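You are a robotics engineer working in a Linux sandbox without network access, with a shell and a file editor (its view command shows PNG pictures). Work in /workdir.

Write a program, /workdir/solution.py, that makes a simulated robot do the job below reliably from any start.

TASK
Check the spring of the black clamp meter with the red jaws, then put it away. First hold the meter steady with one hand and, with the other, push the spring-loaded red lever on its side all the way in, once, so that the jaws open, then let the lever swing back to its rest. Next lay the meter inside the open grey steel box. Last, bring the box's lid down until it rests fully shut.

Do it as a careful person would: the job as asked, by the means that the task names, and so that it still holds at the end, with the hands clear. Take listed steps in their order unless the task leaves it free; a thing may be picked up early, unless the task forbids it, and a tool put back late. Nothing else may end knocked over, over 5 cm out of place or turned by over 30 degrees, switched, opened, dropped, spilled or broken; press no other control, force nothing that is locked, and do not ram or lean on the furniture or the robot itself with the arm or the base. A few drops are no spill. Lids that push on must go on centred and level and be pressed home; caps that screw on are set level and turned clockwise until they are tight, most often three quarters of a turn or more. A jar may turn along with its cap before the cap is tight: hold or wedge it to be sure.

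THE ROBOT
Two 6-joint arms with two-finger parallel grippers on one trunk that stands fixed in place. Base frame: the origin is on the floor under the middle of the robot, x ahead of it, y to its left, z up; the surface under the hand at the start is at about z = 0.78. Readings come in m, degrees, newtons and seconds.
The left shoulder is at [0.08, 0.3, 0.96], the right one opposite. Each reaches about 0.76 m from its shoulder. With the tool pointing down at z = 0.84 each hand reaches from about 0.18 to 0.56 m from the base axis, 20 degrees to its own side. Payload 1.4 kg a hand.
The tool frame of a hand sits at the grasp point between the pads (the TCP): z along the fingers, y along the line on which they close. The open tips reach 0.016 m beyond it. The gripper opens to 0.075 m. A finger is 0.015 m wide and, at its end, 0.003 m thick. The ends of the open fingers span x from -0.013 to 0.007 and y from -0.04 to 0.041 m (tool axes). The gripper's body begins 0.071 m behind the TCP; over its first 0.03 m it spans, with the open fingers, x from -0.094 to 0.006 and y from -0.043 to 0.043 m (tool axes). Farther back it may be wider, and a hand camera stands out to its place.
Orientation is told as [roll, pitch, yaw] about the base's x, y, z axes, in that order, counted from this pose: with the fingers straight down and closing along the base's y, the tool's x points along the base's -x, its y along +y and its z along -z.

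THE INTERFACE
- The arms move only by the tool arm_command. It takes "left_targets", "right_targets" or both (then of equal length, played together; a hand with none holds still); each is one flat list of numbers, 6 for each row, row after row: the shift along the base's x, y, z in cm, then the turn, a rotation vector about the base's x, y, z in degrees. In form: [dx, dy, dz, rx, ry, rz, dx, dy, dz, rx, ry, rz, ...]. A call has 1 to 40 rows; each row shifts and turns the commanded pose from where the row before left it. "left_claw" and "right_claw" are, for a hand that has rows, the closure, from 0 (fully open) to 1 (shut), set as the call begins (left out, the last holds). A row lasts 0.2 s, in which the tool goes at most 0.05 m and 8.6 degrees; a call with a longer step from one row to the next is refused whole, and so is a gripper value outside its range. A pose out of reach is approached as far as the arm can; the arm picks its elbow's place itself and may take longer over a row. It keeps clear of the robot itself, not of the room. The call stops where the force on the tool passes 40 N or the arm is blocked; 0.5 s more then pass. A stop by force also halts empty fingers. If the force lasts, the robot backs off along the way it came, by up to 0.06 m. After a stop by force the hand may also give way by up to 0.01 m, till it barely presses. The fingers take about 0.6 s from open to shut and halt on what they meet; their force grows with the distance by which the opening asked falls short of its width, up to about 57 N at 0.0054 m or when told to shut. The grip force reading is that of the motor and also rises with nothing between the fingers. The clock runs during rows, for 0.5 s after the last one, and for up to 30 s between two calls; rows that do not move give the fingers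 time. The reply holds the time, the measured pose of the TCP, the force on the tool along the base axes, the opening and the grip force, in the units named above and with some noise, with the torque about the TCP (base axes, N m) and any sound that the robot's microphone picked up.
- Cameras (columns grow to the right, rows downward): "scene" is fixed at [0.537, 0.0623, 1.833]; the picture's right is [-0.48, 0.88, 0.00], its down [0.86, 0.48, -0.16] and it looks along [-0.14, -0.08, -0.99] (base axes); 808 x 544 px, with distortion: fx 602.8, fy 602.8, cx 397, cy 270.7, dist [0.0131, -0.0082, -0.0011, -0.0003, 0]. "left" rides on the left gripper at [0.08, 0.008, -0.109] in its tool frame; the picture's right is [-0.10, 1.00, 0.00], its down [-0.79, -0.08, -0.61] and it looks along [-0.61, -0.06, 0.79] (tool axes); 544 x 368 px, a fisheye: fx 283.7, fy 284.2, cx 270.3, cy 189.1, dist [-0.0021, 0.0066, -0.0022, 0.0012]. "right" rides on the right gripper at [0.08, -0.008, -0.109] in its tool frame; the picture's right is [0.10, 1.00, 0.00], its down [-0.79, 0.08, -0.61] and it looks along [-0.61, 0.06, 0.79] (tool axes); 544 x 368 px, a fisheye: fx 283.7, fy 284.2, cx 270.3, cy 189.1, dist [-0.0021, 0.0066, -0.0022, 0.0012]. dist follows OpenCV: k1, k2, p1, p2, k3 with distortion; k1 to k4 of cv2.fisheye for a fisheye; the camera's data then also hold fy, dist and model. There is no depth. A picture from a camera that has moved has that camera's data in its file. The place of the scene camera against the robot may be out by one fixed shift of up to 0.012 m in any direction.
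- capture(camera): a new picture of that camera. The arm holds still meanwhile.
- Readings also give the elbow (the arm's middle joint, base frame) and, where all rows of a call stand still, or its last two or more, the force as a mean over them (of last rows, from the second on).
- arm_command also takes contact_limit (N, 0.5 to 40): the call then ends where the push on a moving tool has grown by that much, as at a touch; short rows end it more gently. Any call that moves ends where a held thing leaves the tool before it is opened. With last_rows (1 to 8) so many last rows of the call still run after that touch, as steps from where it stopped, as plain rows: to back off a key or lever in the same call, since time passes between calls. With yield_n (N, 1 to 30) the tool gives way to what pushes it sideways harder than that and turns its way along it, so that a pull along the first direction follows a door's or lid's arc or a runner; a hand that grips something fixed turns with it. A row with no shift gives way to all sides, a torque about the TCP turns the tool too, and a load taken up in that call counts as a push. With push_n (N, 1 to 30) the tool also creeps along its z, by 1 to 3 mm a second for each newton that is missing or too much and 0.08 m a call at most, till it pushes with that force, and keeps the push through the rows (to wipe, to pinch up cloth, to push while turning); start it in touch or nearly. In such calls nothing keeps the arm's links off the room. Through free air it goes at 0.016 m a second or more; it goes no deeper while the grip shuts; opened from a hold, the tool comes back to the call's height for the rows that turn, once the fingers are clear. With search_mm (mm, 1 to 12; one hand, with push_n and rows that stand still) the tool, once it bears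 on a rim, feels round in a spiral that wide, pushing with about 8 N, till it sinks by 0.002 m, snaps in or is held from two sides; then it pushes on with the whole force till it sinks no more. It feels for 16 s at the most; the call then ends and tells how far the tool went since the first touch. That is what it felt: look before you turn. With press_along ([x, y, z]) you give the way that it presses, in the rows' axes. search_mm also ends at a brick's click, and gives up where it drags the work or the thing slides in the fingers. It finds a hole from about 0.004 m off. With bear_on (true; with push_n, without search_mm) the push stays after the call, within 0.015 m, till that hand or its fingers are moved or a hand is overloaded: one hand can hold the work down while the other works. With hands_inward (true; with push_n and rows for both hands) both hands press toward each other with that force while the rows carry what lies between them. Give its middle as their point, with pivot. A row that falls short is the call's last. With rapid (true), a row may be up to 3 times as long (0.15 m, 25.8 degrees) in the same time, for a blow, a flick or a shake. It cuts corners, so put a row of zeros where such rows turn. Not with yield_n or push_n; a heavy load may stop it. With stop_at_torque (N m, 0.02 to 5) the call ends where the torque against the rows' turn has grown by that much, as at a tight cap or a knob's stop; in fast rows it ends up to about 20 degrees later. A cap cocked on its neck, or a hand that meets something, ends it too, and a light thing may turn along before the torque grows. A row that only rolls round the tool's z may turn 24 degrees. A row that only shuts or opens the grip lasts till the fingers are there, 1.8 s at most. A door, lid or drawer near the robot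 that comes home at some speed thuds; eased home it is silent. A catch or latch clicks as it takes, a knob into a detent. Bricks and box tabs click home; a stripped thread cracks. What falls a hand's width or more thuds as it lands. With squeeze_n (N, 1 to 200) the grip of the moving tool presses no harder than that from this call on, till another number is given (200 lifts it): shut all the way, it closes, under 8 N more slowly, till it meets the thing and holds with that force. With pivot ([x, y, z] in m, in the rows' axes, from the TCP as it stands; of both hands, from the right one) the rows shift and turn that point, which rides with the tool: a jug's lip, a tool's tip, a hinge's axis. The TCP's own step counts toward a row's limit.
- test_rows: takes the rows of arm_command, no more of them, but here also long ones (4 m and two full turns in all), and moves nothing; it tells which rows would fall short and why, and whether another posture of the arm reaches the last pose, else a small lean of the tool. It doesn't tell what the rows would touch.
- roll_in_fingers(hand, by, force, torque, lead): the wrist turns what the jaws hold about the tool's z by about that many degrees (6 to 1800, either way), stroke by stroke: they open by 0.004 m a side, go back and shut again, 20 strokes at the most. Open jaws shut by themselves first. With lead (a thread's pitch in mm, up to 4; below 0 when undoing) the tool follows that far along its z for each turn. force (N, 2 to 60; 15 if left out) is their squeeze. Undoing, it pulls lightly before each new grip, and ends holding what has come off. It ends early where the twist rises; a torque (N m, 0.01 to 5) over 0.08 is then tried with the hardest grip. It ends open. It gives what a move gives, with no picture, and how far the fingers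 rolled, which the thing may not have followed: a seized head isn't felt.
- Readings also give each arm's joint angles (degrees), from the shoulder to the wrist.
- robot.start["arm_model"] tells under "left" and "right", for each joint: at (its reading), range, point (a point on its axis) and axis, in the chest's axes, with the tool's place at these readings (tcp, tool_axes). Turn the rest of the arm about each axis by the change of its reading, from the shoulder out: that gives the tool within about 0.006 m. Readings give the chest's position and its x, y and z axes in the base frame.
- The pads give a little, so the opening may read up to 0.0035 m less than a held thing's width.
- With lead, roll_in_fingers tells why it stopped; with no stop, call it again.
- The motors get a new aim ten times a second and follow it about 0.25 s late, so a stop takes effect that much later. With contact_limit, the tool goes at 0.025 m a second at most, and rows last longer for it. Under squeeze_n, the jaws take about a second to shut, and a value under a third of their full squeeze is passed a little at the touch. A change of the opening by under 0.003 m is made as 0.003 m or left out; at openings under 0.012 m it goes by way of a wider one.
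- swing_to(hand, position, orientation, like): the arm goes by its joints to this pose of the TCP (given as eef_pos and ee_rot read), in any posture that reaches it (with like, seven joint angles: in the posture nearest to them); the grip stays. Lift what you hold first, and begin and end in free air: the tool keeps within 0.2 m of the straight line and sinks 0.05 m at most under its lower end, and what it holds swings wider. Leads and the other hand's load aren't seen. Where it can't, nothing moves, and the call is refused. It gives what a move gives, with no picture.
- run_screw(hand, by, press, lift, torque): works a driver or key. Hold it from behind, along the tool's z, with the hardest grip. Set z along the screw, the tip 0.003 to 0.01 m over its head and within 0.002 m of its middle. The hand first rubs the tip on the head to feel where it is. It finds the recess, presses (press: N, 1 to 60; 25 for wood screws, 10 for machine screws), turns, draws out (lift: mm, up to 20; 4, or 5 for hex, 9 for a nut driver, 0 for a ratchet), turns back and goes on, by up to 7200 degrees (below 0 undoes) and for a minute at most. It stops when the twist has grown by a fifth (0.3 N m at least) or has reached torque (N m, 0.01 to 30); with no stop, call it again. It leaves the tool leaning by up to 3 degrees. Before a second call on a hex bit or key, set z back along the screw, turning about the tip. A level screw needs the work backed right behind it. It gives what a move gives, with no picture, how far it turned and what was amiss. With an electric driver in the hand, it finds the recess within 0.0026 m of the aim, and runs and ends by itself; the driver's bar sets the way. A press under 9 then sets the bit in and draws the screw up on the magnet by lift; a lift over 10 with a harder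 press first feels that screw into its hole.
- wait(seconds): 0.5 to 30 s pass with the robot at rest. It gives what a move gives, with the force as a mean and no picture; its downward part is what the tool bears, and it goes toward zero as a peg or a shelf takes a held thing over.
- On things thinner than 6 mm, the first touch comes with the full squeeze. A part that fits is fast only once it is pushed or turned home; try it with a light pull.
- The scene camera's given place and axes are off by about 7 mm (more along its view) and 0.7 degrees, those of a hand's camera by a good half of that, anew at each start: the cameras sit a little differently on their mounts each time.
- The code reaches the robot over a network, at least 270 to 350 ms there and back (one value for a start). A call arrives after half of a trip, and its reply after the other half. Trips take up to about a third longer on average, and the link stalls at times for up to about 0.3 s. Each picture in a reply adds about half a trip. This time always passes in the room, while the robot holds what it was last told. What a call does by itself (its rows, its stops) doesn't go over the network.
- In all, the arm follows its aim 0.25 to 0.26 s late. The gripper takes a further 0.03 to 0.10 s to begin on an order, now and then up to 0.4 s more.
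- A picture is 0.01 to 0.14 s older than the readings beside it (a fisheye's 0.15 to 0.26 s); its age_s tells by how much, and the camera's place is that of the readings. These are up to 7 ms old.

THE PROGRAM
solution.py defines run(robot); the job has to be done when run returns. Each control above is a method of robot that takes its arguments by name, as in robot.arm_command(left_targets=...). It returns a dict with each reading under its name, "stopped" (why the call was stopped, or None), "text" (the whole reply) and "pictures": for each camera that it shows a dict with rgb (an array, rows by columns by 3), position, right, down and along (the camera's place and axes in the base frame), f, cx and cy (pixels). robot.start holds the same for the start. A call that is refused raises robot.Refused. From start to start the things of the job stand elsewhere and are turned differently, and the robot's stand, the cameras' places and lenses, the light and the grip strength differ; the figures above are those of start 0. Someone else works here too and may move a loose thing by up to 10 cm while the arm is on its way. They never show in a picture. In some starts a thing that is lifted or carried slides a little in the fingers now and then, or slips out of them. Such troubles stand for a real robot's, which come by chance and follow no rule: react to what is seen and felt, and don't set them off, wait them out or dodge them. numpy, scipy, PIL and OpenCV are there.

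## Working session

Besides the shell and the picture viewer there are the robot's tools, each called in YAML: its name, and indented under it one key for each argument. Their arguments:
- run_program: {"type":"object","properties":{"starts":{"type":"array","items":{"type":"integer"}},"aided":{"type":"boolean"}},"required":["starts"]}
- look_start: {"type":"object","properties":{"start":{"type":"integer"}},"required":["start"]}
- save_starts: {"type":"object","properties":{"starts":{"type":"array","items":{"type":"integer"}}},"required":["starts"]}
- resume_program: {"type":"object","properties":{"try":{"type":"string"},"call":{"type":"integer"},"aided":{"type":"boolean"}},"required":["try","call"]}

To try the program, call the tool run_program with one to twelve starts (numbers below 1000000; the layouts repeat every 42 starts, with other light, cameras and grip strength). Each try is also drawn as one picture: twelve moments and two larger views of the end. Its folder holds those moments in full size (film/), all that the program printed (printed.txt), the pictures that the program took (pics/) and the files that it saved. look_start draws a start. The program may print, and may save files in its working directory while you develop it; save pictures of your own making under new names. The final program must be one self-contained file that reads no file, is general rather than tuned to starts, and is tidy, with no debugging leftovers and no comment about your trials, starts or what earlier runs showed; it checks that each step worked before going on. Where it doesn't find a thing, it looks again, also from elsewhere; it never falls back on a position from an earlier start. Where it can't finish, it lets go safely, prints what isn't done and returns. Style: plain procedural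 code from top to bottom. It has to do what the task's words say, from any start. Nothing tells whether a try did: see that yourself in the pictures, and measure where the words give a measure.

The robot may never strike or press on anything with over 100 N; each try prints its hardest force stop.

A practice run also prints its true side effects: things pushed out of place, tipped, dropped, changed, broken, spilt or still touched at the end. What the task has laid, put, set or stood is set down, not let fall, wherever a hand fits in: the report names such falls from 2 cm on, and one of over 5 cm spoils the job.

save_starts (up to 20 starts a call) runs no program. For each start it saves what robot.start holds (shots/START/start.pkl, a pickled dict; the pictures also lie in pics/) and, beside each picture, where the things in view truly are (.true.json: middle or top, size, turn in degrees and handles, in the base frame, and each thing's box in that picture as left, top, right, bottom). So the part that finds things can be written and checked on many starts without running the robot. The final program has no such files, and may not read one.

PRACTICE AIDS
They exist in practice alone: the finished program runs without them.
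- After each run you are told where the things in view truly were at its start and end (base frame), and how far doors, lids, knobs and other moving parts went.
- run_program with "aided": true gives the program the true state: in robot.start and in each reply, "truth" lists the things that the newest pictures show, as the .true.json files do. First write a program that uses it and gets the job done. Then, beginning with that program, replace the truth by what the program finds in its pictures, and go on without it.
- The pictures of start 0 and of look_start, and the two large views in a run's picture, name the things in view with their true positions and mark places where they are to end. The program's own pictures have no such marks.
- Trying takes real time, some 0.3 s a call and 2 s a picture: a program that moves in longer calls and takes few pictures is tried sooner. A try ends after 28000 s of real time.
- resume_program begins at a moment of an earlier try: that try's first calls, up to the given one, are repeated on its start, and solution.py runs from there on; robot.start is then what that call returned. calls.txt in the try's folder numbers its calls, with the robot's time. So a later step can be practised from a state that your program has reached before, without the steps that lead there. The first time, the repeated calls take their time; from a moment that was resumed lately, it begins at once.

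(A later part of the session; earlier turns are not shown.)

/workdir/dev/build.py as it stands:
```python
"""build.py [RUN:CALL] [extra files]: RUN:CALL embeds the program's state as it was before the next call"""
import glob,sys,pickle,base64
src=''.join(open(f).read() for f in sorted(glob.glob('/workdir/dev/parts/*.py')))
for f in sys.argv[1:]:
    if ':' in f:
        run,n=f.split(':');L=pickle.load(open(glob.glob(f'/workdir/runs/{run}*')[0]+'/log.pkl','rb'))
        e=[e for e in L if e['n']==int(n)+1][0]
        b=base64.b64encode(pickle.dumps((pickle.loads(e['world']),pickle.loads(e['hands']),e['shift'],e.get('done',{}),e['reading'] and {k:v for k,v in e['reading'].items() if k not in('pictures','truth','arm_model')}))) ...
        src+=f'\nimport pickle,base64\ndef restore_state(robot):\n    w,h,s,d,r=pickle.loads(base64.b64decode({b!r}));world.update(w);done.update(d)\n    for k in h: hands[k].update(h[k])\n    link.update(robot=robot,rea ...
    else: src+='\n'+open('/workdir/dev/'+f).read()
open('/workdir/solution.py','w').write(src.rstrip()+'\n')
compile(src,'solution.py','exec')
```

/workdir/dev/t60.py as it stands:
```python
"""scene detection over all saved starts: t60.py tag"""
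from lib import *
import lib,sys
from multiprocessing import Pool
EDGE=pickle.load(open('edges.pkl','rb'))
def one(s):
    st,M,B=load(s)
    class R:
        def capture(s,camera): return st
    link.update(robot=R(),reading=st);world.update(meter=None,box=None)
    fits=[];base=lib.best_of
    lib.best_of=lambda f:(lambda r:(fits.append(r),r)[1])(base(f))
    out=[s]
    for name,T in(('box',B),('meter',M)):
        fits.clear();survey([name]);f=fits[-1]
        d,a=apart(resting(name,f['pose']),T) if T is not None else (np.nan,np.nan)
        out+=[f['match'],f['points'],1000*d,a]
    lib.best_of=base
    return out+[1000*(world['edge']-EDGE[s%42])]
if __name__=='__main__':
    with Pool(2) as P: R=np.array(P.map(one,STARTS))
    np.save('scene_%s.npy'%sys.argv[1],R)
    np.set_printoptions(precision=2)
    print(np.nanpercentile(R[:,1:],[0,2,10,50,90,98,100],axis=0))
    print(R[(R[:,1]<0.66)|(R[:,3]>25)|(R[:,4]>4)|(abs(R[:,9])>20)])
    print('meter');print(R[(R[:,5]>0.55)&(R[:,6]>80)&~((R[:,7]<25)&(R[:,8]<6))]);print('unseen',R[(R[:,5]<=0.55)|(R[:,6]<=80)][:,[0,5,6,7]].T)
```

```bash
cd /workdir/dev; cp -r parts parts_v8; python build.py; cd ..; python - <<'E'
import ast,re,collections
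src=open('solution.py').read();t=ast.parse(src)
names=collections.Counter(n.id for n in ast.walk(t) if isinstance(n,ast.Name) and isinstance(n.ctx,ast.Load))
for n in t.body:
    defs=[n.name] if isinstance(n,(ast.FunctionDef,ast.ClassDef)) else [x.id for x in ast.walk(n) if isinstance(x,ast.Name) and isinstance(x.ctx,ast.Store)] if isinstance(n,ast.Assign) else []
    for d in defs:
        if not names[d]: print('unused',d)
for f in ast.walk(t):
    if isinstance(f,ast.FunctionDef):
        st={x.id for x in ast.walk(f) if isinstance(x,ast.Name) and isinstance(x.ctx,ast.Store)}|{a.arg for a in f.args.args}
        ld={x.id for x in ast.walk(f) if isinstance(x,ast.Name) and isinstance(x.ctx,ast.Load)}
        if st-ld-{'_'}: print(f.name,st-ld-{'_'})
print(len(src.split('\n')),max(map(len,src.split('\n'))))
E
sed -n '/^def in_box/,/^def clearance/p;/^def survey/,/^def find(/p;/^def sound_out/,/^def settle/p;/^def plan_drag/,/^def next_step/p' solution.py
```

```text
unused _
unused run
1692 120
def in_box(T):
    return world["box"] is not None and bool(np.all(abs((inverse(world["box"]) @ T)[:2, 3]) < BOX_BASE[1][:2]))


def by_a_wall(T):
    """Whether the meter at T reaches to a wall of the box, so that it may be lying on the rim."""
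    balls = place_balls(levelled(T, METER_Z), METER_BALLS)
    return world["box"] is not None and bool(clearance(balls, wall_blocks()) < 0.006)


def on_rim(T):
    return place(T, METER_BALLS[:, :3])[:, 2].max() > METER_Z + 0.025 and by_a_wall(T)


def lies(T):
    """The ways the meter may be lying there: flat, and by a wall also with either end or both on the rim."""
    ways = [(0, 0)] + [(0.028, -18), (0.028, 18), (0.053, 0)] * by_a_wall(T)
    return [levelled(T, METER_Z + up) @ spin(0, pitch, 0) for up, pitch in ways]


def resting(name, T):
    """The pose put level at the height at which the thing rests there; a meter on the box's rim keeps its tilt."""
    if name == "box":
        return levelled(T, TABLE)
    return T if on_rim(T) else levelled(T, METER_Z + 0.004 * in_box(T))


def clearance(balls, blocks):
def plan_drag():
    """The step that drags the meter to where it is easy to take, or None."""
    meter, blocks = world["meter"], open_box_blocks()
    angle, length = grid(np.radians(range(0, 360, 20)), (0.02, 0.04, 0.07, 0.1))
    ways = shift(*np.array([np.cos(angle), np.sin(angle)])[:, None] * np.linspace(0, length, 6), 0)
    gaps = clearance(place_balls(ways @ meter, METER_BALLS), blocks)
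    ends = (0 if in_box(meter) else room_costs(ways[-1] @ meter)) + grip_costs(ways[-1] @ meter).min((0, 2))
    ends += 10 * length
    good = (gaps.min(0) > np.minimum(gaps[0] - 0.002, 0.025)) & (ends < TOO_TIGHT)
    if not good.any():
        return None
    ways, ends, T, plans = ways[:, good], ends[good], meter @ TOUCHES, []
    for hand, shunned in zip(HANDS, worry(meter[None], "touch", len(TOUCHES))[:, 0]):
        cost = TOUCH_COSTS + shunned + reach_cost(hand, T @ TOUCH_HOVER, hand_balls(OPEN), blocks, 0.01)
        for number in np.argsort(cost + reach_cost(hand, T, hand_balls(0), blocks, 0.01))[:20]:
            total = cost[number] + ends + reach_cost(hand, ways @ T[number], hand_balls(0), blocks, 0.01).max(0)
            plans.append((total.min(), ("drag", hand, number, ways[-1, total.argmin(), :3, 3])))
    cost, step = min(plans, key=lambda plan: plan[0])
    return step if np.isfinite(cost) else None


def next_step(checked):
def survey(names, camera="scene"):
    """Looks over the bench. Gives the names of the things that were not seen; they stay where they were last seen."""
    def fit_at(T, angle):
        tilt = 1 if camera == "scene" else 4
        return locate(view, MODELS[name][camera != "scene"], resting(name, T), angle,
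                      (0.01, 0.01, 0.004 * tilt, tilt, tilt, 5, 0.1), span=8)

    view, missing = look(camera), []
    middle, half = shift(0.48, 0, METER_Z), (0.24, 0.46)
    if camera == "scene":
        world["edge"] = bench_edge(view)
    for name in names:
        angles = (0, LID_OPEN) if name == "box" and world["lid moved"] else (LID_OPEN * (name == "box"),)
        fits = [fit_at(world[name], angle) for angle in angles if world[name] is not None]
        if not fits or best_of(fits)["match"] < 0.7:
            if name == "box":
                fits += [fit_at(T, angle) for angle in angles for T in search_box(view, middle, half, angle)]
            else:
                fits += [fit_at(lie, 0) for T in search_meter(view, middle, half, range(0, 360, 8)) for lie in lies(T)]
        found = best_of(each for each in fits if not world["lid moved"] or each["angle"] < 45 or each["moving"] > 25)
        points, share = ENOUGH[name][camera != "scene"]
        if found["points"] > points and found["match"] > share:
            world[name] = resting(name, found["pose"])
            if name == "box":
                world["lid"] = found["angle"]
        else:
            missing.append(name)
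    return missing


def find(name):
def sound_out(hand):
    """Tells from close by how a meter in or on the box lies. The box sets the hand right, and the hand the meter."""
    before = world["meter"]
    if in_box(before) or by_a_wall(before):
        spot(hand, "box")
        view = look(hand)
        found = best_of(locate(view, METER, T, 0, (0.008, 0.008, 0.01, 9, 6, 4, 0.1), span=12)
                        for T in [before, *lies(before)])
        if found["match"] > 0.5:
            world["meter"] = resting("meter", found["pose"])
        if not near(world["meter"], before, 0.015, 10):
            raise Setback("the meter lies otherwise than it seemed")


def settle_doubt():
```

```bash
cd /workdir/dev; cat t68.py; (timeout 550 python t60.py | tail -5) & (timeout 550 python t68.py | tail -8) ; wait
```

```text
from t66 import *
C=cases();bad=pickle.load(open('bad.pkl','rb'))
for i in bad:
    setup(C[i]);t=time.time();r=plan_drag()
    print(C[i][0],None if r is None else (r[1][0],int(r[2]),np.round(1000*r[3][:2]).tolist()),'%.1fs'%(time.time()-t),end=' | ')
from show import get,restore
for run in ('059_start217','059_start214'):
    L=get(run);restore([e for e in L if e['name']=='capture'][-1]);r=next_step(False);print(r[:3],r[3][:2])
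4 ('r', 169, [-35.0, -61.0]) 0.1s | 4 ('r', 926, [-77.0, -64.0]) 0.1s | 4 ('r', 552, [-35.0, -61.0]) 0.1s | 6 ('l', 866, [-94.0, -34.0]) 0.1s | 6 ('l', 1065, [-77.0, -64.0]) 0.1s | 13 ('r', 278, [12.0, -69.0]) 0.3s | 13 ('r', 278, [-17.0, -98.0]) 0.2s | 17 ('r', 1044, [-38.0, 14.0]) 0.1s | 17 ('r', 1065, [-38.0, 14.0]) 0.1s | 17 ('r', 1065, [-40.0, 0.0]) 0.1s | 20 ('r', 845, [-17.0, -98.0]) 0.1s | 20 ('r', 850, [-12.0, -69.0]) 0.3s | 20 ('r', 871, [-12.0, -69.0]) 0.2s | 20 ('r', 845, [17.0, -98.0]) 0.2s | 20 ('r', 845, [-17.0, -98.0]) 0.2s | 20 ('r', 845, [17.0, -98.0]) 0.1s | 20 ('r', 866, [17.0, -98.0]) 0.1s | 20 ('r', 866, [-17.0, -98.0]) 0.1s | 20 ('r', 850, [12.0, -69.0]) 0.2s | 28 ('r', 760, [-35.0, -61.0]) 0.2s | 28 ('r', 760, [-12.0, -69.0]) 0.1s | 28 ('r', 321, [17.0, -98.0]) 0.1s | 28 ('r', 740, [-12.0, -69.0]) 0.1s | 28 ('r', 781, [-12.0, -69.0]) 0.1s | 29 ('r', 1065, [-100.0, 0.0]) 0.1s | 31 ('r', 761, [-54.0, -45.0]) 0.1s | 38 ('r', 845, [-17.0, -98.0]) 0.1s | 38 ('r', 824, [-17.0, -98.0]) 0.1s | 38 ('r', 803, [-17.0, -98.0]) 0.1s | 38 ('r', 824, [17.0, -98.0]) 0.1s | 38 ('r', 803, [-12.0, -69.0]) 0.1s | 38 ('r', 782, [-35.0, -61.0]) 0.2s | 38 ('r', 825, [-17.0, -98.0]) 0.2s | 38 ('r', 825, [17.0, -98.0]) 0.2s | 38 ('r', 845, [-17.0, -98.0]) 0.2s | ('drag', 'right', np.int64(871)) [-0.0122 -0.0689]
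('drag', 'right', np.int64(568)) [-0.0766 -0.0643]Traceback (most recent call last):
  File "/workdir/dev/t60.py", line 22, in <module>
    np.save('scene_%s.npy'%sys.argv[1],R)
                           ~~~~~~~~^^^
IndexError: list index out of range
```

```bash
cd /workdir; wc -l solution.py; python -c "import ast;ast.parse(open('solution.py').read())"; grep -n "truth\|debug\|pickle\|open(" solution.py | head; ls runs | tail -3
```

```text
1691 solution.py
065_start228
065_start230
065_start235
```

```bash
cd /workdir; sed -n 1,420p solution.py
```

```text
"""Check the clamp meter's spring, lay the meter in the steel box and shut the lid."""
import re

import cv2
import numpy as np
from scipy.spatial.transform import Rotation

# ---------------------------------------------------------------- geometry
# A pose is a 4 x 4 matrix; most functions here also take stacks of poses.

UP = np.array([0.0, 0.0, 1.0])
TABLE = 0.78


def pose(R=np.eye(3), p=(0, 0, 0)):
    R, p = np.asarray(R, float), np.asarray(p, float)
    T = np.zeros(np.broadcast_shapes(R.shape[:-2], p.shape[:-1]) + (4, 4))
    T[..., :3, :3], T[..., :3, 3], T[..., 3, 3] = R, p, 1
    return T


def vector(x, y, z):
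    return np.stack(np.broadcast_arrays(x, y, z), -1).astype(float)


def shift(x, y, z):
    return pose(p=vector(x, y, z))


def spin(x, y, z):
    """The turn by a rotation vector in degrees."""
    v = vector(x, y, z)
    R = Rotation.from_rotvec(v.reshape(-1, 3), degrees=True).as_matrix()
    return pose(R.reshape(v.shape[:-1] + (3, 3)))


def spin_of(T):
    return Rotation.from_matrix(T[..., :3, :3]).as_rotvec(degrees=True)


def inverse(T):
    R = np.swapaxes(T[..., :3, :3], -1, -2)
    return pose(R, -(R @ T[..., :3, 3:])[..., 0])


def place(T, points):
    """Rows of points, carried by the pose."""
    return np.asarray(points, float) @ np.swapaxes(T[..., :3, :3], -1, -2) + T[..., None, :3, 3]


def unit(v):
    return v / (np.linalg.norm(v, axis=-1, keepdims=True) + 1e-12)


def yaw_of(T):
    return np.degrees(np.arctan2(T[1, 0], T[0, 0]))


def levelled(T, z):
    return shift(T[0, 3], T[1, 3], z) @ spin(0, 0, yaw_of(T))


def apart(A, B):
    """Distance and angle between two poses."""
    return np.linalg.norm((A - B)[..., :3, 3], axis=-1), np.linalg.norm(spin_of(inverse(A) @ B), axis=-1)


def near(A, B, distance, angle):
    distances, angles = apart(A, B)
    return (distances < distance) & (angles < angle)


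def line(A, B, step=0.02, turn=6.0):
    """Poses on the straight way from A (left out) to B."""
    distance, angle = apart(A, B)
    n = int(np.ceil(max(distance / step, angle / turn, 1e-6)))
    s = np.arange(1, n + 1)[:, None] / n
    turns = spin(*(s * spin_of(B @ inverse(A))).T)
    return pose(turns[:, :3, :3] @ A[:3, :3], A[:3, 3] + s * (B[:3, 3] - A[:3, 3]))


def grid(*axes):
    return [a.ravel() for a in np.meshgrid(*axes, indexing="ij")]


DOWN = spin(0, 180, 0)

# ---------------------------------------------------------------- the arms

HANDS = ("left", "right")
SIDE = {"left": 1.0, "right": -1.0}
OTHER = {"left": "right", "right": "left"}
UPPER_ARM, FOREARM, FOREARM_BEND = 0.264, 0.2522, 13.76
WRIST, HAND_LENGTH, HAND_OFFSET = 0.074, 0.1663, 0.044
OPEN, TIP = 0.075, 0.016
# The elbow is kept bent: a nearly straight arm reads forces that are not there.
JOINT_LOW = np.array([-120.0, -75, 38, -88, 2, -118])
JOINT_HIGH = np.array([120.0, 118, 170, 88, 178, 118])
JOINT_STIFFNESS = np.array([1.45, 1.3, 1.5, 0.23, 0.26, 0.24])  # N m for each degree
# Places are given as the scene camera sees them. Each arm lies off its readings by a shift that its camera shows.
offsets = {hand: np.zeros(3) for hand in HANDS}


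def arm_root(hand):
    return np.array([0.06, 0.3 * SIDE[hand], 0.96]) + offsets[hand]


def arm_plane(hand, azimuth):
    out = vector(np.cos(azimuth), np.sin(azimuth), 0)
    return arm_root(hand) + 0.02 * out, out, np.cross(UP, out)


def joints_for(hand, T):
    """The six joint angles that put the tool at T; a pose out of reach gives a straight elbow."""
    s, x, z = SIDE[hand], T[..., :3, 0], T[..., :3, 2]
    wrist = T[..., :3, 3] - HAND_LENGTH * z - HAND_OFFSET * x
    azimuth = np.arctan2(wrist[..., 1] - arm_root(hand)[1], wrist[..., 0] - arm_root(hand)[0])
    shoulder, out, left = arm_plane(hand, azimuth)
    swing = np.arcsin(np.clip(np.sum(z * left, -1), -1, 1))
    dip = np.arctan2(np.sum(z * out, -1), z[..., 2]) % (2 * np.pi) - np.pi / 2
    a = np.sum((wrist - shoulder) * out, -1) - WRIST * np.cos(dip)
    b = (wrist - shoulder)[..., 2] + WRIST * np.sin(dip)
    bend = np.arccos(np.clip((a * a + b * b - UPPER_ARM ** 2 - FOREARM ** 2) / (2 * UPPER_ARM * FOREARM), -1, 1))
    lean = np.arctan2(a, b) - np.arctan2(FOREARM * np.sin(bend), UPPER_ARM + FOREARM * np.cos(bend))
    below = -np.sin(dip)[..., None] * out - np.cos(dip)[..., None] * UP
    roll = np.arctan2(np.sum(np.cross(below, x) * z, -1), np.sum(below * x, -1))
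    q = np.degrees(np.stack([-s * azimuth, lean, bend, dip - lean - bend, s * swing, -s * roll], -1))
    return q + [0, 0, FOREARM_BEND, 90 - FOREARM_BEND, 90, 0]


def joint_room(q):
    return np.minimum(q - JOINT_LOW, JOINT_HIGH - q).min(-1)


def arm_at(hand, q):
    """The tool's pose for these joint angles, and balls (x, y, z, radius) that fill the arm."""
    s = SIDE[hand]
    angle = np.radians(q - np.array([0, 0, FOREARM_BEND, 90 - FOREARM_BEND, 90, 0]))[..., None]
    lean, fore, dip = (angle[..., 1:k, :].sum(-2) for k in (2, 3, 4))
    swing, roll = s * angle[..., 4, :], -s * angle[..., 5, :]
    shoulder, out, left = arm_plane(hand, -s * angle[..., 0, 0])
    elbow = shoulder + UPPER_ARM * (np.sin(lean) * out + np.cos(lean) * UP)
    fore_end = elbow + FOREARM * (np.sin(fore) * out + np.cos(fore) * UP)
    ahead, below = np.cos(dip) * out - np.sin(dip) * UP, -np.sin(dip) * out - np.cos(dip) * UP
    wrist = fore_end + WRIST * ahead
    z = np.cos(swing) * ahead + np.sin(swing) * left
    x = np.cos(roll) * below + np.sin(roll) * np.cross(z, below)
    T = pose(np.stack([x, np.cross(z, x), z], -1), wrist + HAND_LENGTH * z + HAND_OFFSET * x)
    centres = [shoulder + k * (elbow - shoulder) for k in np.linspace(0.3, 1, 5)]
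    centres += [elbow + k * (fore_end - elbow) for k in np.linspace(0.17, 1, 6)]
    centres += [wrist - 0.035 * ahead - 0.03 * below, wrist - 0.035 * below, wrist - 0.068 * below]
    centres = np.stack(centres, -2)
    radii = np.broadcast_to([0.045] * 11 + [0.037] * 3, centres.shape[:-1])
    return T, np.concatenate([centres, radii[..., None]], -1)


def strain(hand, T, force, point):
    """By how many degrees the soft joints must aim beyond T, for the hand to press with this force at this point."""
    carried = arm_at(hand, joints_for(hand, T)[..., None, :] + 0.01 * np.eye(7, 6))[0] @ inverse(T)[..., None, :, :]
    points = place(carried, point[..., None, None, :])[..., 0, :]
    levers = (points[..., :6, :] - points[..., 6:, :]) / np.radians(0.01)
    return np.sum(levers * force[..., None, :], -1) / JOINT_STIFFNESS


def finger_balls(gap):
    """Balls that fill the two wedge-shaped fingers, in the tool's frame."""
    balls = []
    for z, back, thick in [(0.0145, -0.007, 0.003), (0.007, -0.014, 0.005), (0, -0.021, 0.006),
                           (-0.009, -0.029, 0.009), (-0.019, -0.038, 0.013), (-0.031, -0.052, 0.018),
                           (-0.044, -0.075, 0.025), (-0.057, -0.096, 0.031)]:
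        r = thick / 2
        for x in np.linspace(back + r, 0.007 - r, 2 + int((0.007 - back - thick) / max(thick, 0.012))):
            balls += [(x, side * (gap / 2 + r), z, r) for side in (-1, 1)]
    return np.array(balls)


PALM_BALLS = np.array([(x, y, -0.077, 0.013) for x in np.linspace(-0.084, -0.004, 5)
                       for y in np.linspace(-0.034, 0.034, 4)]
                      + [(-0.044, 0, z, 0.032) for z in (-0.11, -0.138, -0.166)] + [(-0.08, 0, -0.096, 0.02)])
CAMERA_BALLS = np.array([(x, 0, -0.117, 0.009) for x in np.linspace(-0.005, 0.06, 6)] + [(0.087, 0, -0.117, 0.024)])


def hand_balls(gap):
    return np.vstack([finger_balls(gap), PALM_BALLS, CAMERA_BALLS])


def place_balls(T, balls):
    centres = place(T, balls[:, :3])
    return np.concatenate([centres, np.broadcast_to(balls[:, 3:], centres.shape[:-1] + (1,))], -1)


def body_balls(hand, q, tool_balls):
    T, arm = arm_at(hand, q)
    return np.concatenate([place_balls(T, tool_balls), arm], -2)


# ---------------------------------------------------------------- the things
# A model holds the edges that a camera can see, the blocks that hide them and the hinge of its moving part.
# A row of edges is: point, direction, the normals of the two faces that meet there, radius, colour, moves.

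RED, BRIGHT, DARK, STEEL, ANY = range(5)
NONE = (0, 0, 0)


def edges_along(points, colour, radius=0.0, face=NONE, other_face=NONE, moves=False, step=0.003):
    rows = []
    for a, b in zip(np.array(points[:-1], float), np.array(points[1:], float)):
        n = max(1, round(np.linalg.norm(b - a) / step))
        rows += [np.r_[a + (b - a) * (k + 0.5) / n, unit(b - a), face, other_face, radius, colour, moves]
                 for k in range(n)]
    return np.array(rows)


def edges_of_body(low, high, radius, colour, moves=False, step=0.004):
    """The rounded edges round the top of a block and up its corners. Those at its foot are lost in shadow."""
    (x0, y0, z0), (x1, y1, z1) = np.add(low, radius), np.subtract(high, radius)
    corners, rows = np.array([(x0, y0, z1), (x1, y0, z1), (x1, y1, z1), (x0, y1, z1)]), []
    for a, b in zip(corners, np.roll(corners, -1, 0)):
        along = unit(b - a)
        rows += [edges_along([a, b], colour, radius, np.cross(along, UP), UP, moves, step),
                 edges_along([(a[0], a[1], z0), a], colour, radius, np.cross(along, UP), -along, moves, step)]
    return np.vstack(rows)


def edges_of_rim(low, high, z, colour, other_face=NONE, moves=False, step=0.003, corner=0.0):
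    corners = np.array([(low[0], low[1], z), (high[0], low[1], z), (high[0], high[1], z), (low[0], high[1], z)])
    rows = []
    for a, b in zip(corners, np.roll(corners, -1, 0)):
        along = unit(b - a)
        rows.append(edges_along([a + corner * along, b - corner * along], colour, 0, np.cross(along, UP), other_face,
                                moves, step))
    return np.vstack(rows)


def tube(points, radius, moves):
    end = np.array(points[-1])
    along = unit(end - points[-2])
    across = np.cross(along, UP) * radius * 0.7
    return np.vstack([edges_along(points, RED, radius, moves=moves),
                      edges_along([end - across, end + across], RED, face=along, moves=moves, step=0.002)])


# The meter's frame: origin in its middle, x toward the jaws, the lever on the side of -y.
METER_BODY = (-0.0872, -0.0298, -0.015), (0.0283, 0.0298, 0.015)
METER_DIAL = (-0.0706, -0.0207, 0.0153), (-0.0292, 0.0207, 0.0153)
JAW = np.array([(0.029, 0.0212, 0), (0.0418, 0.0251, 0), (0.0558, 0.0268, 0), (0.0688, 0.0236, 0),
                (0.0773, 0.0168, 0), (0.083, 0.0055, 0)])
LEVER = np.array([(0.0172, -0.0322, 0), (0.0131, -0.0367, 0), (-0.0116, -0.044, 0)])
JAW_RADIUS, LEVER_RADIUS, LEVER_TRAVEL = 0.0057, 0.0042, 24.0
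METER_Z = TABLE + 0.015
METER = {
    "edges": np.vstack([edges_of_body(*METER_BODY, 0.007, DARK), edges_of_rim(*METER_DIAL, 0.0153, BRIGHT),
                        tube(JAW, JAW_RADIUS, False), tube(JAW * [1, -1, 1], JAW_RADIUS, True),
                        tube(LEVER, LEVER_RADIUS, True)]),
    "blocks": [(*METER_BODY, False)],
    "hinge": ((0.0252, -0.0222, 0), (0, 0, -1)),
}

# The box's frame: origin under its middle, x along the hinge, y toward it. The lid is given shut.
# Its outer walls mirror the bench, so the rims are the edges to go by.
BOX_BASE = (-0.124, -0.083, 0), (0.124, 0.083, 0.053)
BOX_LID = (-0.124, -0.083, 0.054), (0.124, 0.083, 0.078)
LID_OPEN = 105.0


def box_edges():
    (x, y, rim), top = np.abs(BOX_LID[0]), BOX_LID[1][2]
    lid_sides = [edges_along([(side * x, -y, rim), (side * x, -y, top)], STEEL, face=(side, 0, 0), moves=True,
                             step=0.006) for side in (-1, 1)]
    lid_sides += [edges_along([(side * x, 0.004 - y, rim), (side * x, y - 0.004, rim)], STEEL, face=(side, 0, 0),
                              moves=True, step=0.006) for side in (-1, 1)]
    lid_front = [edges_along([(0.005 - x, -y, z), (x - 0.005, -y, z)], STEEL, face=(0, -1, 0),
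                             other_face=(0, 0, up), moves=True, step=0.006) for z, up in ((rim, -1), (top, 1))]
    return np.vstack([edges_of_rim(*BOX_BASE, BOX_BASE[1][2], STEEL, step=0.006, corner=0.005)] + lid_sides + lid_front)


BOX = {"edges": box_edges(), "blocks": [(*BOX_BASE, False), (*BOX_LID, True)],
       "hinge": ((0, 0.086, 0.054), (-1, 0, 0))}
# From a hand the box also shows against the room, where it may be the lighter or the darker.
BOX_CLOSE = dict(BOX, edges=np.vstack([
    edges_of_rim(*BOX_BASE, BOX_BASE[1][2], ANY, step=0.005, corner=0.005),
    edges_of_rim(*BOX_LID, BOX_LID[0][2], ANY, -UP, True, 0.005, 0.005),
    edges_of_body(np.subtract(BOX_LID[0], (0, 0, 0.006)), BOX_LID[1], 0.006, ANY, True, 0.005)]))

# A finger's outer edge, inner edge and end as the hand's own camera sees them, counted from its pad.
FINGER_OUTER = np.array([(0.007, 0.0027, 0.0122), (0.007, 0.0046, 0), (0.007, 0.007, -0.013),
                         (0.007, 0.0137, -0.029), (0.007, 0.0204, -0.044)])
FINGER_INNER = np.array([(0.004, 0.0001, 0.015), (-0.007, 0.0003, 0.015), (-0.02, 0.0006, 0), (-0.04, 0.0012, -0.027)])
FINGER_END = np.array([(0.007, 0.0008, 0.0143), (0.007, 0.0023, 0.0143)])


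def fingers_model(gap):
    edges = []
    for side in (-1, 1):
        outer, inner, end = ((p + [0, gap / 2, 0]) * [1, side, 1] for p in (FINGER_OUTER, FINGER_INNER, FINGER_END))
        edges += [edges_along(outer, DARK, face=(0, side, 0)), edges_along(inner, DARK, face=(0, -side, 0)),
                  edges_along(end, DARK, face=UP, step=0.0003)]
    return {"edges": np.vstack(edges), "blocks": [], "hinge": (NONE, UP)}


def hinged(model, angle):
    """The pose of the model's moving part at this angle, in the model's frame."""
    point, axis = model["hinge"]
    return shift(*point) @ spin(*(np.multiply(angle, a) for a in axis)) @ inverse(shift(*point))


# ---------------------------------------------------------------- vision

FAR = 5.0


def robot_reach(view, balls):
    """For each pixel, how far off the robot shows in it."""
    reach = np.full(view["rgb"].shape[:2], FAR, np.float32)
    balls = place_balls(inverse(view["camera"]), balls)
    balls = balls[balls[:, 2] > 0.02, None]
    across, turn = unit(np.cross(balls[..., :3], (0.6, 0.8, 0))), np.linspace(0, 2 * np.pi, 13)[:-1, None]
    rings = np.cos(turn) * across + np.sin(turn) * np.cross(unit(balls[..., :3]), across)
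    rings, distances = project(view, balls[..., :3] + balls[..., 3:] * rings), np.linalg.norm(balls[:, 0, :3], axis=1)
    for k in np.argsort(-distances):
        cv2.fillConvexPoly(reach, np.round(rings[k]).astype(np.int32), float(distances[k]))
    reach[:2], reach[-2:], reach[:, :2], reach[:, -2:] = 0, 0, 0, 0
    return reach


def bench_pixels(view):
    """Where the middle of the bench lies in the picture."""
    top = vector(*grid(np.linspace(0.34, 0.64, 7), np.linspace(-0.6, 0.6, 25), TABLE))
    top, inside = place(inverse(view["camera"]), top), np.zeros(view["rgb"].shape[:2], np.uint8)
    if np.any(top[:, 2] > 0):
        cv2.fillConvexPoly(inside, cv2.convexHull(project(view, top[top[:, 2] > 0]).astype(np.int32)), 1)
    return inside > 0


def make_view(picture, camera, robot_balls):
    """A picture with its camera's pose and its colour maps, which take the bench's wood as their measure."""
    view = dict(picture, camera=camera)
    view["reach"] = robot_reach(view, robot_balls)
    rgb = cv2.GaussianBlur(picture["rgb"].astype(np.float32), (0, 0), 0.7)
    r, g, b = np.moveaxis(np.log(cv2.GaussianBlur(rgb, (0, 0), 0.6) + 6), 2, 0)
    light, warm, hue = rgb.mean(2), r - b, r + b - 2 * g
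    woody = (view["reach"] == FAR) & (light > 60) & (light < 235) & (abs(hue + 0.14) < 0.16)
    wood = woody & (warm > 0.12) & bench_pixels(view)
    level, warmth, tint = 130.0, 0.38, -0.13
    if wood.mean() > 0.02:
        level, warmth, tint = np.percentile(light[wood], 65), np.percentile(warm[wood], 60), np.median(hue[wood])
    off_steel = np.hypot(warm - warmth + 0.32, 0.5 * (hue - tint - 0.11))
    view["wood"] = (woody & (abs(warm - warmth) < 0.22)).astype(np.float32)
    view["maps"] = np.stack([np.clip((r - g - (warmth + tint) / 2 - 0.1) / 0.7, 0, 1),
                             np.clip(light / level, 0, 1.5),
                             np.clip(1.6 - 1.6 * light / level, 0, 1.6),
                             np.clip(1.15 - off_steel / 0.25, 0, 1)], -1).astype(np.float32)
    return view


def project(view, points):
    """Pixels of points in the camera's frame."""
    k, (x, y, z) = view["dist"], np.moveaxis(points, -1, 0)
    if view["model"] == "fisheye":
        r = np.hypot(x, y) + 1e-12
        t = np.arctan2(r, z)
        t2 = np.minimum(t * t, 2.5)
        s = t * (1 + t2 * (k[0] + t2 * (k[1] + t2 * (k[2] + t2 * k[3])))) / r
        u, v = x * s, y * s
    else:
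        x, y = x / np.maximum(z, 0.01), y / np.maximum(z, 0.01)
        r2 = np.minimum(x * x + y * y, 2.0)
        s = 1 + r2 * (k[0] + r2 * (k[1] + r2 * k[4]))
        u = x * s + 2 * k[2] * x * y + k[3] * (r2 + 2 * x * x)
        v = y * s + k[2] * (r2 + 2 * y * y) + 2 * k[3] * x * y
    return np.stack([u * view["f"] + view["cx"], v * view["fy"] + view["cy"]], -1)


def sample(image, pixels):
    return cv2.remap(image, pixels.astype(np.float32), None, cv2.INTER_LINEAR)


def shows(view, pixels, distance=FAR - 1):
    """Whether the pixels are in the picture and clear of the robot up to that distance."""
    return cv2.remap(view["reach"], pixels.astype(np.float32), None, cv2.INTER_NEAREST) > distance


def crosses(origin, rays, low, high):
    """Where rays from the origin enter a block, in lengths of each ray; infinite where they miss it."""
    rays = np.where(abs(rays) < 1e-9, 1e-9, rays)
    a, b = (np.array(low) - origin) / rays, (np.array(high) - origin) / rays
    enter, leave = np.minimum(a, b).max(-1), np.maximum(a, b).min(-1)
    return np.where((enter < leave) & (leave > 0), enter, np.inf)


def outline(view, model, T, angle):
    """The model's visible edges: points in its frame, which move, colours, normals in the picture, free distance.

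    A dark or grey edge does not show against the robot either.
    """
    edges = np.vstack([model["edges"]] * 2)
    sign = np.repeat([1, -1], len(model["edges"]))[:, None]
    moves, colour, seen = edges[:, 14] > 0, edges[:, 13].astype(int), inverse(view["camera"]) @ T
    eyes = inverse(seen)[:3, 3], inverse(seen @ hinged(model, angle))[:3, 3]
    across = np.cross(edges[:, 3:6], unit(edges[:, :3] - np.where(moves[:, None], eyes[1], eyes[0])))
    outward = sign * unit(across)
    points = edges[:, :3] + edges[:, 12:13] * outward
    keep = (np.sum(outward * edges[:, 6:9], 1) >= 0) & (np.sum(outward * edges[:, 9:12], 1) >= 0)
    keep &= np.linalg.norm(across, axis=1) > 0.3
    beside = posed(model, points + 0.0015 * outward, moves, angle)
    for low, high, block_moves in model["blocks"]:
        local = place(hinged(model, -angle * block_moves), beside) - eyes[block_moves]
        entry = crosses(eyes[block_moves], local, np.add(low, 0.001), np.subtract(high, 0.001))
        keep &= np.where(colour == STEEL, np.isinf(entry) | (moves == block_moves), entry > 1)
    inside, ahead = (place(seen, posed(model, p, moves, angle)) for p in (points, points + 0.001 * edges[:, 3:6]))
    pixels = project(view, inside)
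    normals = unit(project(view, ahead) - pixels)[:, ::-1] * [1, -1]
    normals *= np.sign(np.sum(normals * (project(view, place(seen, beside)) - pixels), 1))[:, None]
    distance = np.where(colour < DARK, np.linalg.norm(inside, axis=1), FAR - 1)
    keep &= (inside[:, 2] > 0.02) & shows(view, pixels[None], distance)[0]
    return points[keep], moves[keep], colour[keep], normals[keep], distance[keep]


def posed(model, points, moves, angle):
    return np.where(moves[:, None], place(hinged(model, angle), points), points)
```

run_program:
  starts: [40,41,43,236]

```text
start 40: the program ran to its end; ended at 240 s after 128 calls; force stops 0; side effects: none; picture: runs/066_start40/film.png
truly, at the start (base frame, m): clamp meter middle [0.431, -0.009, 0.795], turned 144.0 degrees; clamp meter jaw lever middle [0.409, 0.039, 0.795], turned to -0.0 degrees (shut 0.0, open 24.0); cash box top [0.535, 0.241, 0.784], turned 23.0 degrees; cash box lid middle [0.484, 0.361, 0.914], turned to 105.0 degrees (shut 0.0, open 105.0); cash box middle [0.535, 0.241, 0.806], turned 23.0 degrees; inner red case latch middle [0.741, 0.476, 0.864], turned to 0.0 degrees (shut 0.0, open 110.0); bit case latch middle [0.692, -0.361, 0.825], turned to -0.0 degrees (shut 0.0, open 100.0); bit case lid middle [0.814, -0.347, 0.835], turned to -0.0 degrees (shut 0.0, open 100.0); wooden bit case middle [0.81, -0.348, 0.804], turned -83.0 degrees; carton bottom flap middle [0.911, 0.198, 0.989], turned to 0.1 degrees (shut -100.0, open 30.0); carton end flap middle [0.893, 0.167, 1.03], turned to -0.1 degrees (shut -70.0, open 40.0)
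truly, at the end (base frame, m): clamp meter middle [0.525, 0.232, 0.799], turned -157.0 degrees; clamp meter jaw lever middle [0.472, 0.239, 0.799], turned to -0.0 degrees (shut 0.0, open 24.0); cash box lid middle [0.535, 0.239, 0.856], turned to -0.0 degrees (shut 0.0, open 105.0); cash box middle [0.535, 0.241, 0.806], turned 23.0 degrees
truly, parts that move: clamp meter jaw lever turns from 0 (shut) to 24 (open) degrees: -0 at the start, -0 to 24 on the way, -0 at the end; cash box lid turns from 0 (shut) to 105 (open) degrees: 105 at the start, -0 to 105 on the way, -0 at the end; inner red case latch turns from 0 (shut) to 110 (open) degrees: 0 at the start, 0 to 0 on the way, 0 at the end; bit case latch turns from 0 (shut) to 100 (open) degrees: -0 at the start, -0 to -0 on the way, -0 at the end; bit case lid turns from 0 (shut) to 100 (open) degrees: -0 at the start, -0 to -0 on the way, -0 at the end; carton bottom flap turns from -100 (shut) to 30 (open) degrees: 0.1 at the start, 0.1 to 0.1 on the way, 0.1 at the end; carton end flap turns from -70 (shut) to 40 (open) degrees: -0.1 at the start, -0.1 to -0.1 on the way, -0.1 at the end; carton top flap turns from -60 (shut) to 65 (open) degrees: 0 at the start, 0 to 0 on the way, 0 at the end
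Done: the spring is checked and the meter is shut in the box.

start 41: the program ran to its end; ended at 311 s after 150 calls; force stops 0; side effects: none; picture: runs/066_start41/film.png
truly, at the start (base frame, m): clamp meter middle [0.459, -0.116, 0.795], turned -19.0 degrees; clamp meter jaw lever middle [0.493, -0.156, 0.795], turned to -0.0 degrees (shut 0.0, open 24.0); cash box top [0.454, 0.199, 0.784], turned -22.0 degrees; cash box lid middle [0.502, 0.32, 0.914], turned to 105.0 degrees (shut 0.0, open 105.0); cash box middle [0.454, 0.199, 0.806], turned -22.0 degrees; bit case latch middle [0.642, -0.411, 0.825], turned to -0.0 degrees (shut 0.0, open 100.0); inner red case latch middle [0.691, 0.426, 0.864], turned to 0.0 degrees (shut 0.0, open 110.0); bit case lid middle [0.764, -0.397, 0.835], turned to -0.0 degrees (shut 0.0, open 100.0); wooden bit case middle [0.76, -0.398, 0.804], turned -83.0 degrees; grinding point middle [0.824, -0.371, 0.813], turned -83.0 degrees
truly, at the end (base frame, m): clamp meter middle [0.448, 0.197, 0.799], turned 158.0 degrees; clamp meter jaw lever middle [0.416, 0.238, 0.799], turned to -0.0 degrees (shut 0.0, open 24.0); cash box lid middle [0.453, 0.197, 0.856], turned to -0.0 degrees (shut 0.0, open 105.0); bit case latch middle [0.642, -0.411, 0.825], turned to -0.0 degrees (shut 0.0, open 100.0)
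truly, parts that move: clamp meter jaw lever turns from 0 (shut) to 24 (open) degrees: -0 at the start, -0 to 24 on the way, -0 at the end; cash box lid turns from 0 (shut) to 105 (open) degrees: 105 at the start, -0 to 105 on the way, -0 at the end; bit case latch turns from 0 (shut) to 100 (open) degrees: -0 at the start, -0 to -0 on the way, -0 at the end; inner red case latch turns from 0 (shut) to 110 (open) degrees: 0 at the start, 0 to 0 on the way, 0 at the end; bit case lid turns from 0 (shut) to 100 (open) degrees: -0 at the start, -0 to -0 on the way, -0 at the end; outer red case latch turns from 0 (shut) to 110 (open) degrees: 0 at the start, 0 to 0 on the way, 0 at the end; red case lid turns from 0 (shut) to 100 (open) degrees: -0 at the start, -0 to -0 on the way, -0 at the end
Setback: the meter is not where it was
Setback: the robot stopped (stopped in row 4 (right hand): the held thing left the tool; the commanded pose is now the measured one)
Done: the spring is checked and the meter is shut in the box.

start 43: the simulator could not run this start; take another

start 236: the program ran to its end; ended at 262 s after 122 calls; force stops 0; side effects: none; picture: runs/066_start236/film.png
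truly, at the start (base frame, m): clamp meter middle [0.368, -0.184, 0.795], turned 87.0 degrees; clamp meter jaw lever middle [0.396, -0.14, 0.795], turned to -0.0 degrees (shut 0.0, open 24.0); cash box top [0.357, 0.232, 0.784], turned -107.0 degrees; cash box lid middle [0.481, 0.194, 0.914], turned to 105.0 degrees (shut 0.0, open 105.0); cash box middle [0.357, 0.232, 0.806], turned -107.0 degrees; bit case latch middle [0.592, -0.411, 0.825], turned to -0.0 degrees (shut 0.0, open 100.0); inner red case latch middle [0.641, 0.426, 0.864], turned to 0.0 degrees (shut 0.0, open 110.0); bit case lid middle [0.714, -0.397, 0.835], turned to -0.0 degrees (shut 0.0, open 100.0); wooden bit case middle [0.71, -0.398, 0.804], turned -83.0 degrees; grinding point middle [0.763, -0.28, 0.813], turned -84.0 degrees; grinding point middle [0.765, -0.298, 0.813], turned -83.0 degrees; grinding point middle [0.768, -0.316, 0.813], turned -83.0 degrees; grinding point middle [0.77, -0.334, 0.813], turned -83.0 degrees; grinding point middle [0.774, -0.371, 0.813], turned -83.0 degrees; grinding point middle [0.776, -0.389, 0.813], turned -83.0 degrees; grinding point middle [0.778, -0.407, 0.813], turned -83.0 degrees
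truly, at the end (base frame, m): clamp meter middle [0.37, 0.23, 0.799], turned -103.0 degrees; clamp meter jaw lever middle [0.334, 0.192, 0.799], turned to -0.0 degrees (shut 0.0, open 24.0); cash box lid middle [0.364, 0.242, 0.856], turned to -0.0 degrees (shut 0.0, open 105.0); cash box middle [0.366, 0.241, 0.806], turned -104.0 degrees; bit case latch middle [0.592, -0.411, 0.825], turned to -0.0 degrees (shut 0.0, open 100.0); outer red case latch middle [0.636, 0.685, 0.864], turned to 0.0 degrees (shut 0.0, open 110.0); inner red case latch middle [0.641, 0.426, 0.864], turned to 0.0 degrees (shut 0.0, open 110.0)
truly, parts that move: clamp meter jaw lever turns from 0 (shut) to 24 (open) degrees: -0 at the start, -0 to 24 on the way, -0 at the end; cash box lid turns from 0 (shut) to 105 (open) degrees: 105 at the start, -0 to 105 on the way, -0 at the end; bit case latch turns from 0 (shut) to 100 (open) degrees: -0 at the start, -0 to -0 on the way, -0 at the end; inner red case latch turns from 0 (shut) to 110 (open) degrees: 0 at the start, 0 to 0 on the way, 0 at the end; bit case lid turns from 0 (shut) to 100 (open) degrees: -0 at the start, -0 to -0 on the way, -0 at the end; outer red case latch turns from 0 (shut) to 110 (open) degrees: 0 at the start, 0 to 0 on the way, 0 at the end
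Setback: the meter is not where it was expected
Done: the spring is checked and the meter is shut in the box.
```

View /workdir/runs/066_start41/film.png

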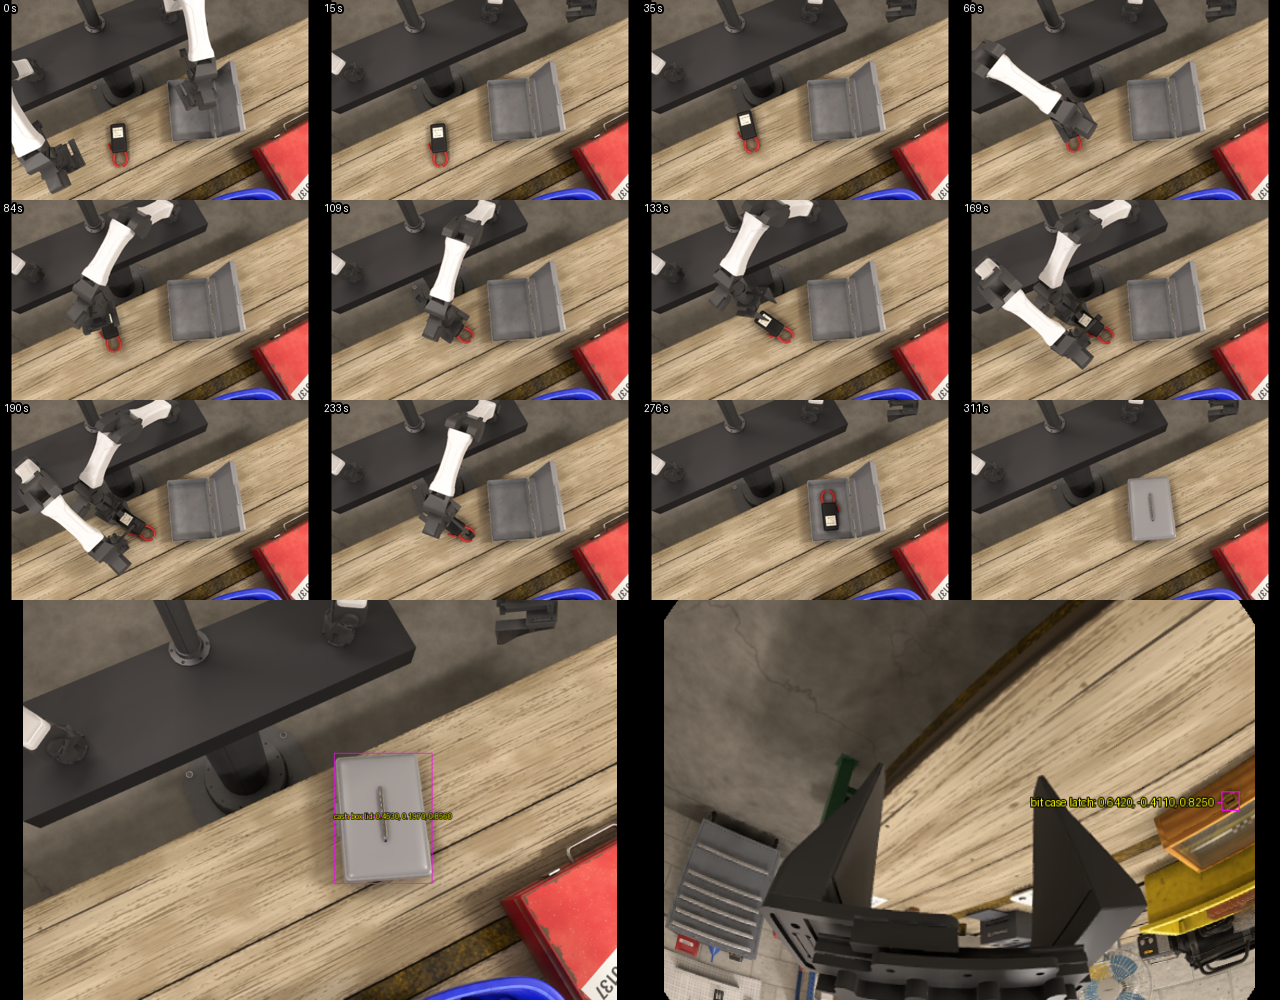

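```bash
cd /workdir; cat runs/066_start41/printed.txt; cat runs/066_start41/calls.txt | cut -c1-170 | sed -n 1,160p
```

```text
Setback: the meter is not where it was
Setback: the robot stopped (stopped in row 4 (right hand): the held thing left the tool; the commanded pose is now the measured one)
Done: the spring is checked and the meter is shut in the box.
1 0.3 s capture
2 5.4 s arm_command
3 10.4 s arm_command
4 15.0 s arm_command
5 15.3 s capture
6 16.0 s capture
7 26.9 s arm_command
8 27.2 s capture
9 34.4 s arm_command
10 34.7 s capture
11 35.3 s capture
12 47.9 s arm_command
13 48.2 s capture
14 50.4 s arm_command
15 50.7 s capture
16 53.4 s arm_command
17 53.7 s capture
18 55.7 s arm_command
19 56.0 s capture
20 57.9 s arm_command
21 59.4 s arm_command
22 59.7 s capture
23 62.0 s arm_command
24 63.5 s arm_command
25 65.5 s arm_command
26 71.3 s arm_command
27 71.7 s capture
28 72.3 s capture
29 84.4 s arm_command
30 84.8 s capture
31 87.0 s arm_command
32 87.3 s capture
33 88.6 s arm_command
34 89.7 s arm_command
35 90.7 s arm_command
36 93.3 s arm_command
37 93.6 s capture
38 95.2 s arm_command
39 95.5 s capture
40 97.4 s arm_command
41 98.8 s arm_command
42 99.1 s capture
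43 102.7 s arm_command
44 103.0 s capture
45 104.9 s arm_command
46 107.3 s arm_command
47 108.5 s arm_command
48 111.0 s arm_command
49 117.5 s arm_command
50 117.8 s capture
51 118.4 s capture
52 132.9 s arm_command
53 134.6 s arm_command
54 134.9 s capture
55 137.0 s arm_command
56 138.1 s arm_command
57 138.4 s capture
58 141.2 s arm_command
59 141.5 s capture
60 143.8 s arm_command
61 144.1 s capture
62 146.0 s arm_command
63 151.8 s arm_command
64 152.1 s capture
65 154.0 s arm_command
66 156.1 s arm_command
67 157.3 s arm_command
68 157.6 s capture
69 159.6 s arm_command
70 160.0 s capture
71 160.6 s capture
72 161.8 s arm_command
73 162.9 s arm_command
74 163.9 s arm_command
75 164.9 s arm_command
76 166.2 s arm_command
77 167.2 s arm_command
78 168.2 s arm_command
79 169.3 s arm_command
80 170.3 s arm_command
81 171.4 s arm_command
82 172.5 s arm_command
83 173.5 s arm_command
84 174.6 s arm_command
85 175.6 s arm_command
86 176.6 s arm_command
87 178.3 s arm_command
88 178.6 s capture
89 179.4 s capture
90 180.1 s capture
91 181.7 s arm_command
92 182.7 s arm_command
93 183.0 s capture
94 183.8 s capture
95 184.6 s capture
96 188.0 s arm_command
97 188.3 s capture
98 189.1 s capture
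99 189.8 s capture
100 192.7 s arm_command
101 199.3 s arm_command
102 200.8 s arm_command
103 202.4 s arm_command
104 203.7 s arm_command
105 206.1 s arm_command
106 208.8 s arm_command
107 218.1 s arm_command
108 219.7 s arm_command
109 220.0 s capture
110 220.7 s capture
111 231.6 s arm_command
112 233.2 s arm_command
113 233.5 s capture
114 235.6 s arm_command
115 236.0 s capture
116 238.7 s arm_command
117 239.0 s capture
118 241.0 s arm_command
119 241.3 s capture
120 243.2 s arm_command
121 244.7 s arm_command
122 245.0 s capture
123 252.1 s arm_command
124 253.3 s arm_command
125 253.6 s capture
126 254.2 s capture
127 256.1 s arm_command
128 256.4 s capture
129 257.7 s arm_command
130 260.5 s arm_command
131 263.0 s arm_command
132 264.0 s arm_command
133 266.4 s arm_command
134 269.3 s arm_command
135 274.9 s arm_command
136 275.2 s capture
137 275.9 s capture
138 281.7 s arm_command
139 282.0 s capture
140 284.0 s arm_command
141 284.3 s capture
142 285.6 s arm_command
143 288.9 s arm_command
144 294.1 s arm_command
145 294.4 s capture
146 296.8 s arm_command
147 300.4 s arm_command
148 303.3 s arm_command
149 310.2 s arm_command
150 310.5 s capture
```

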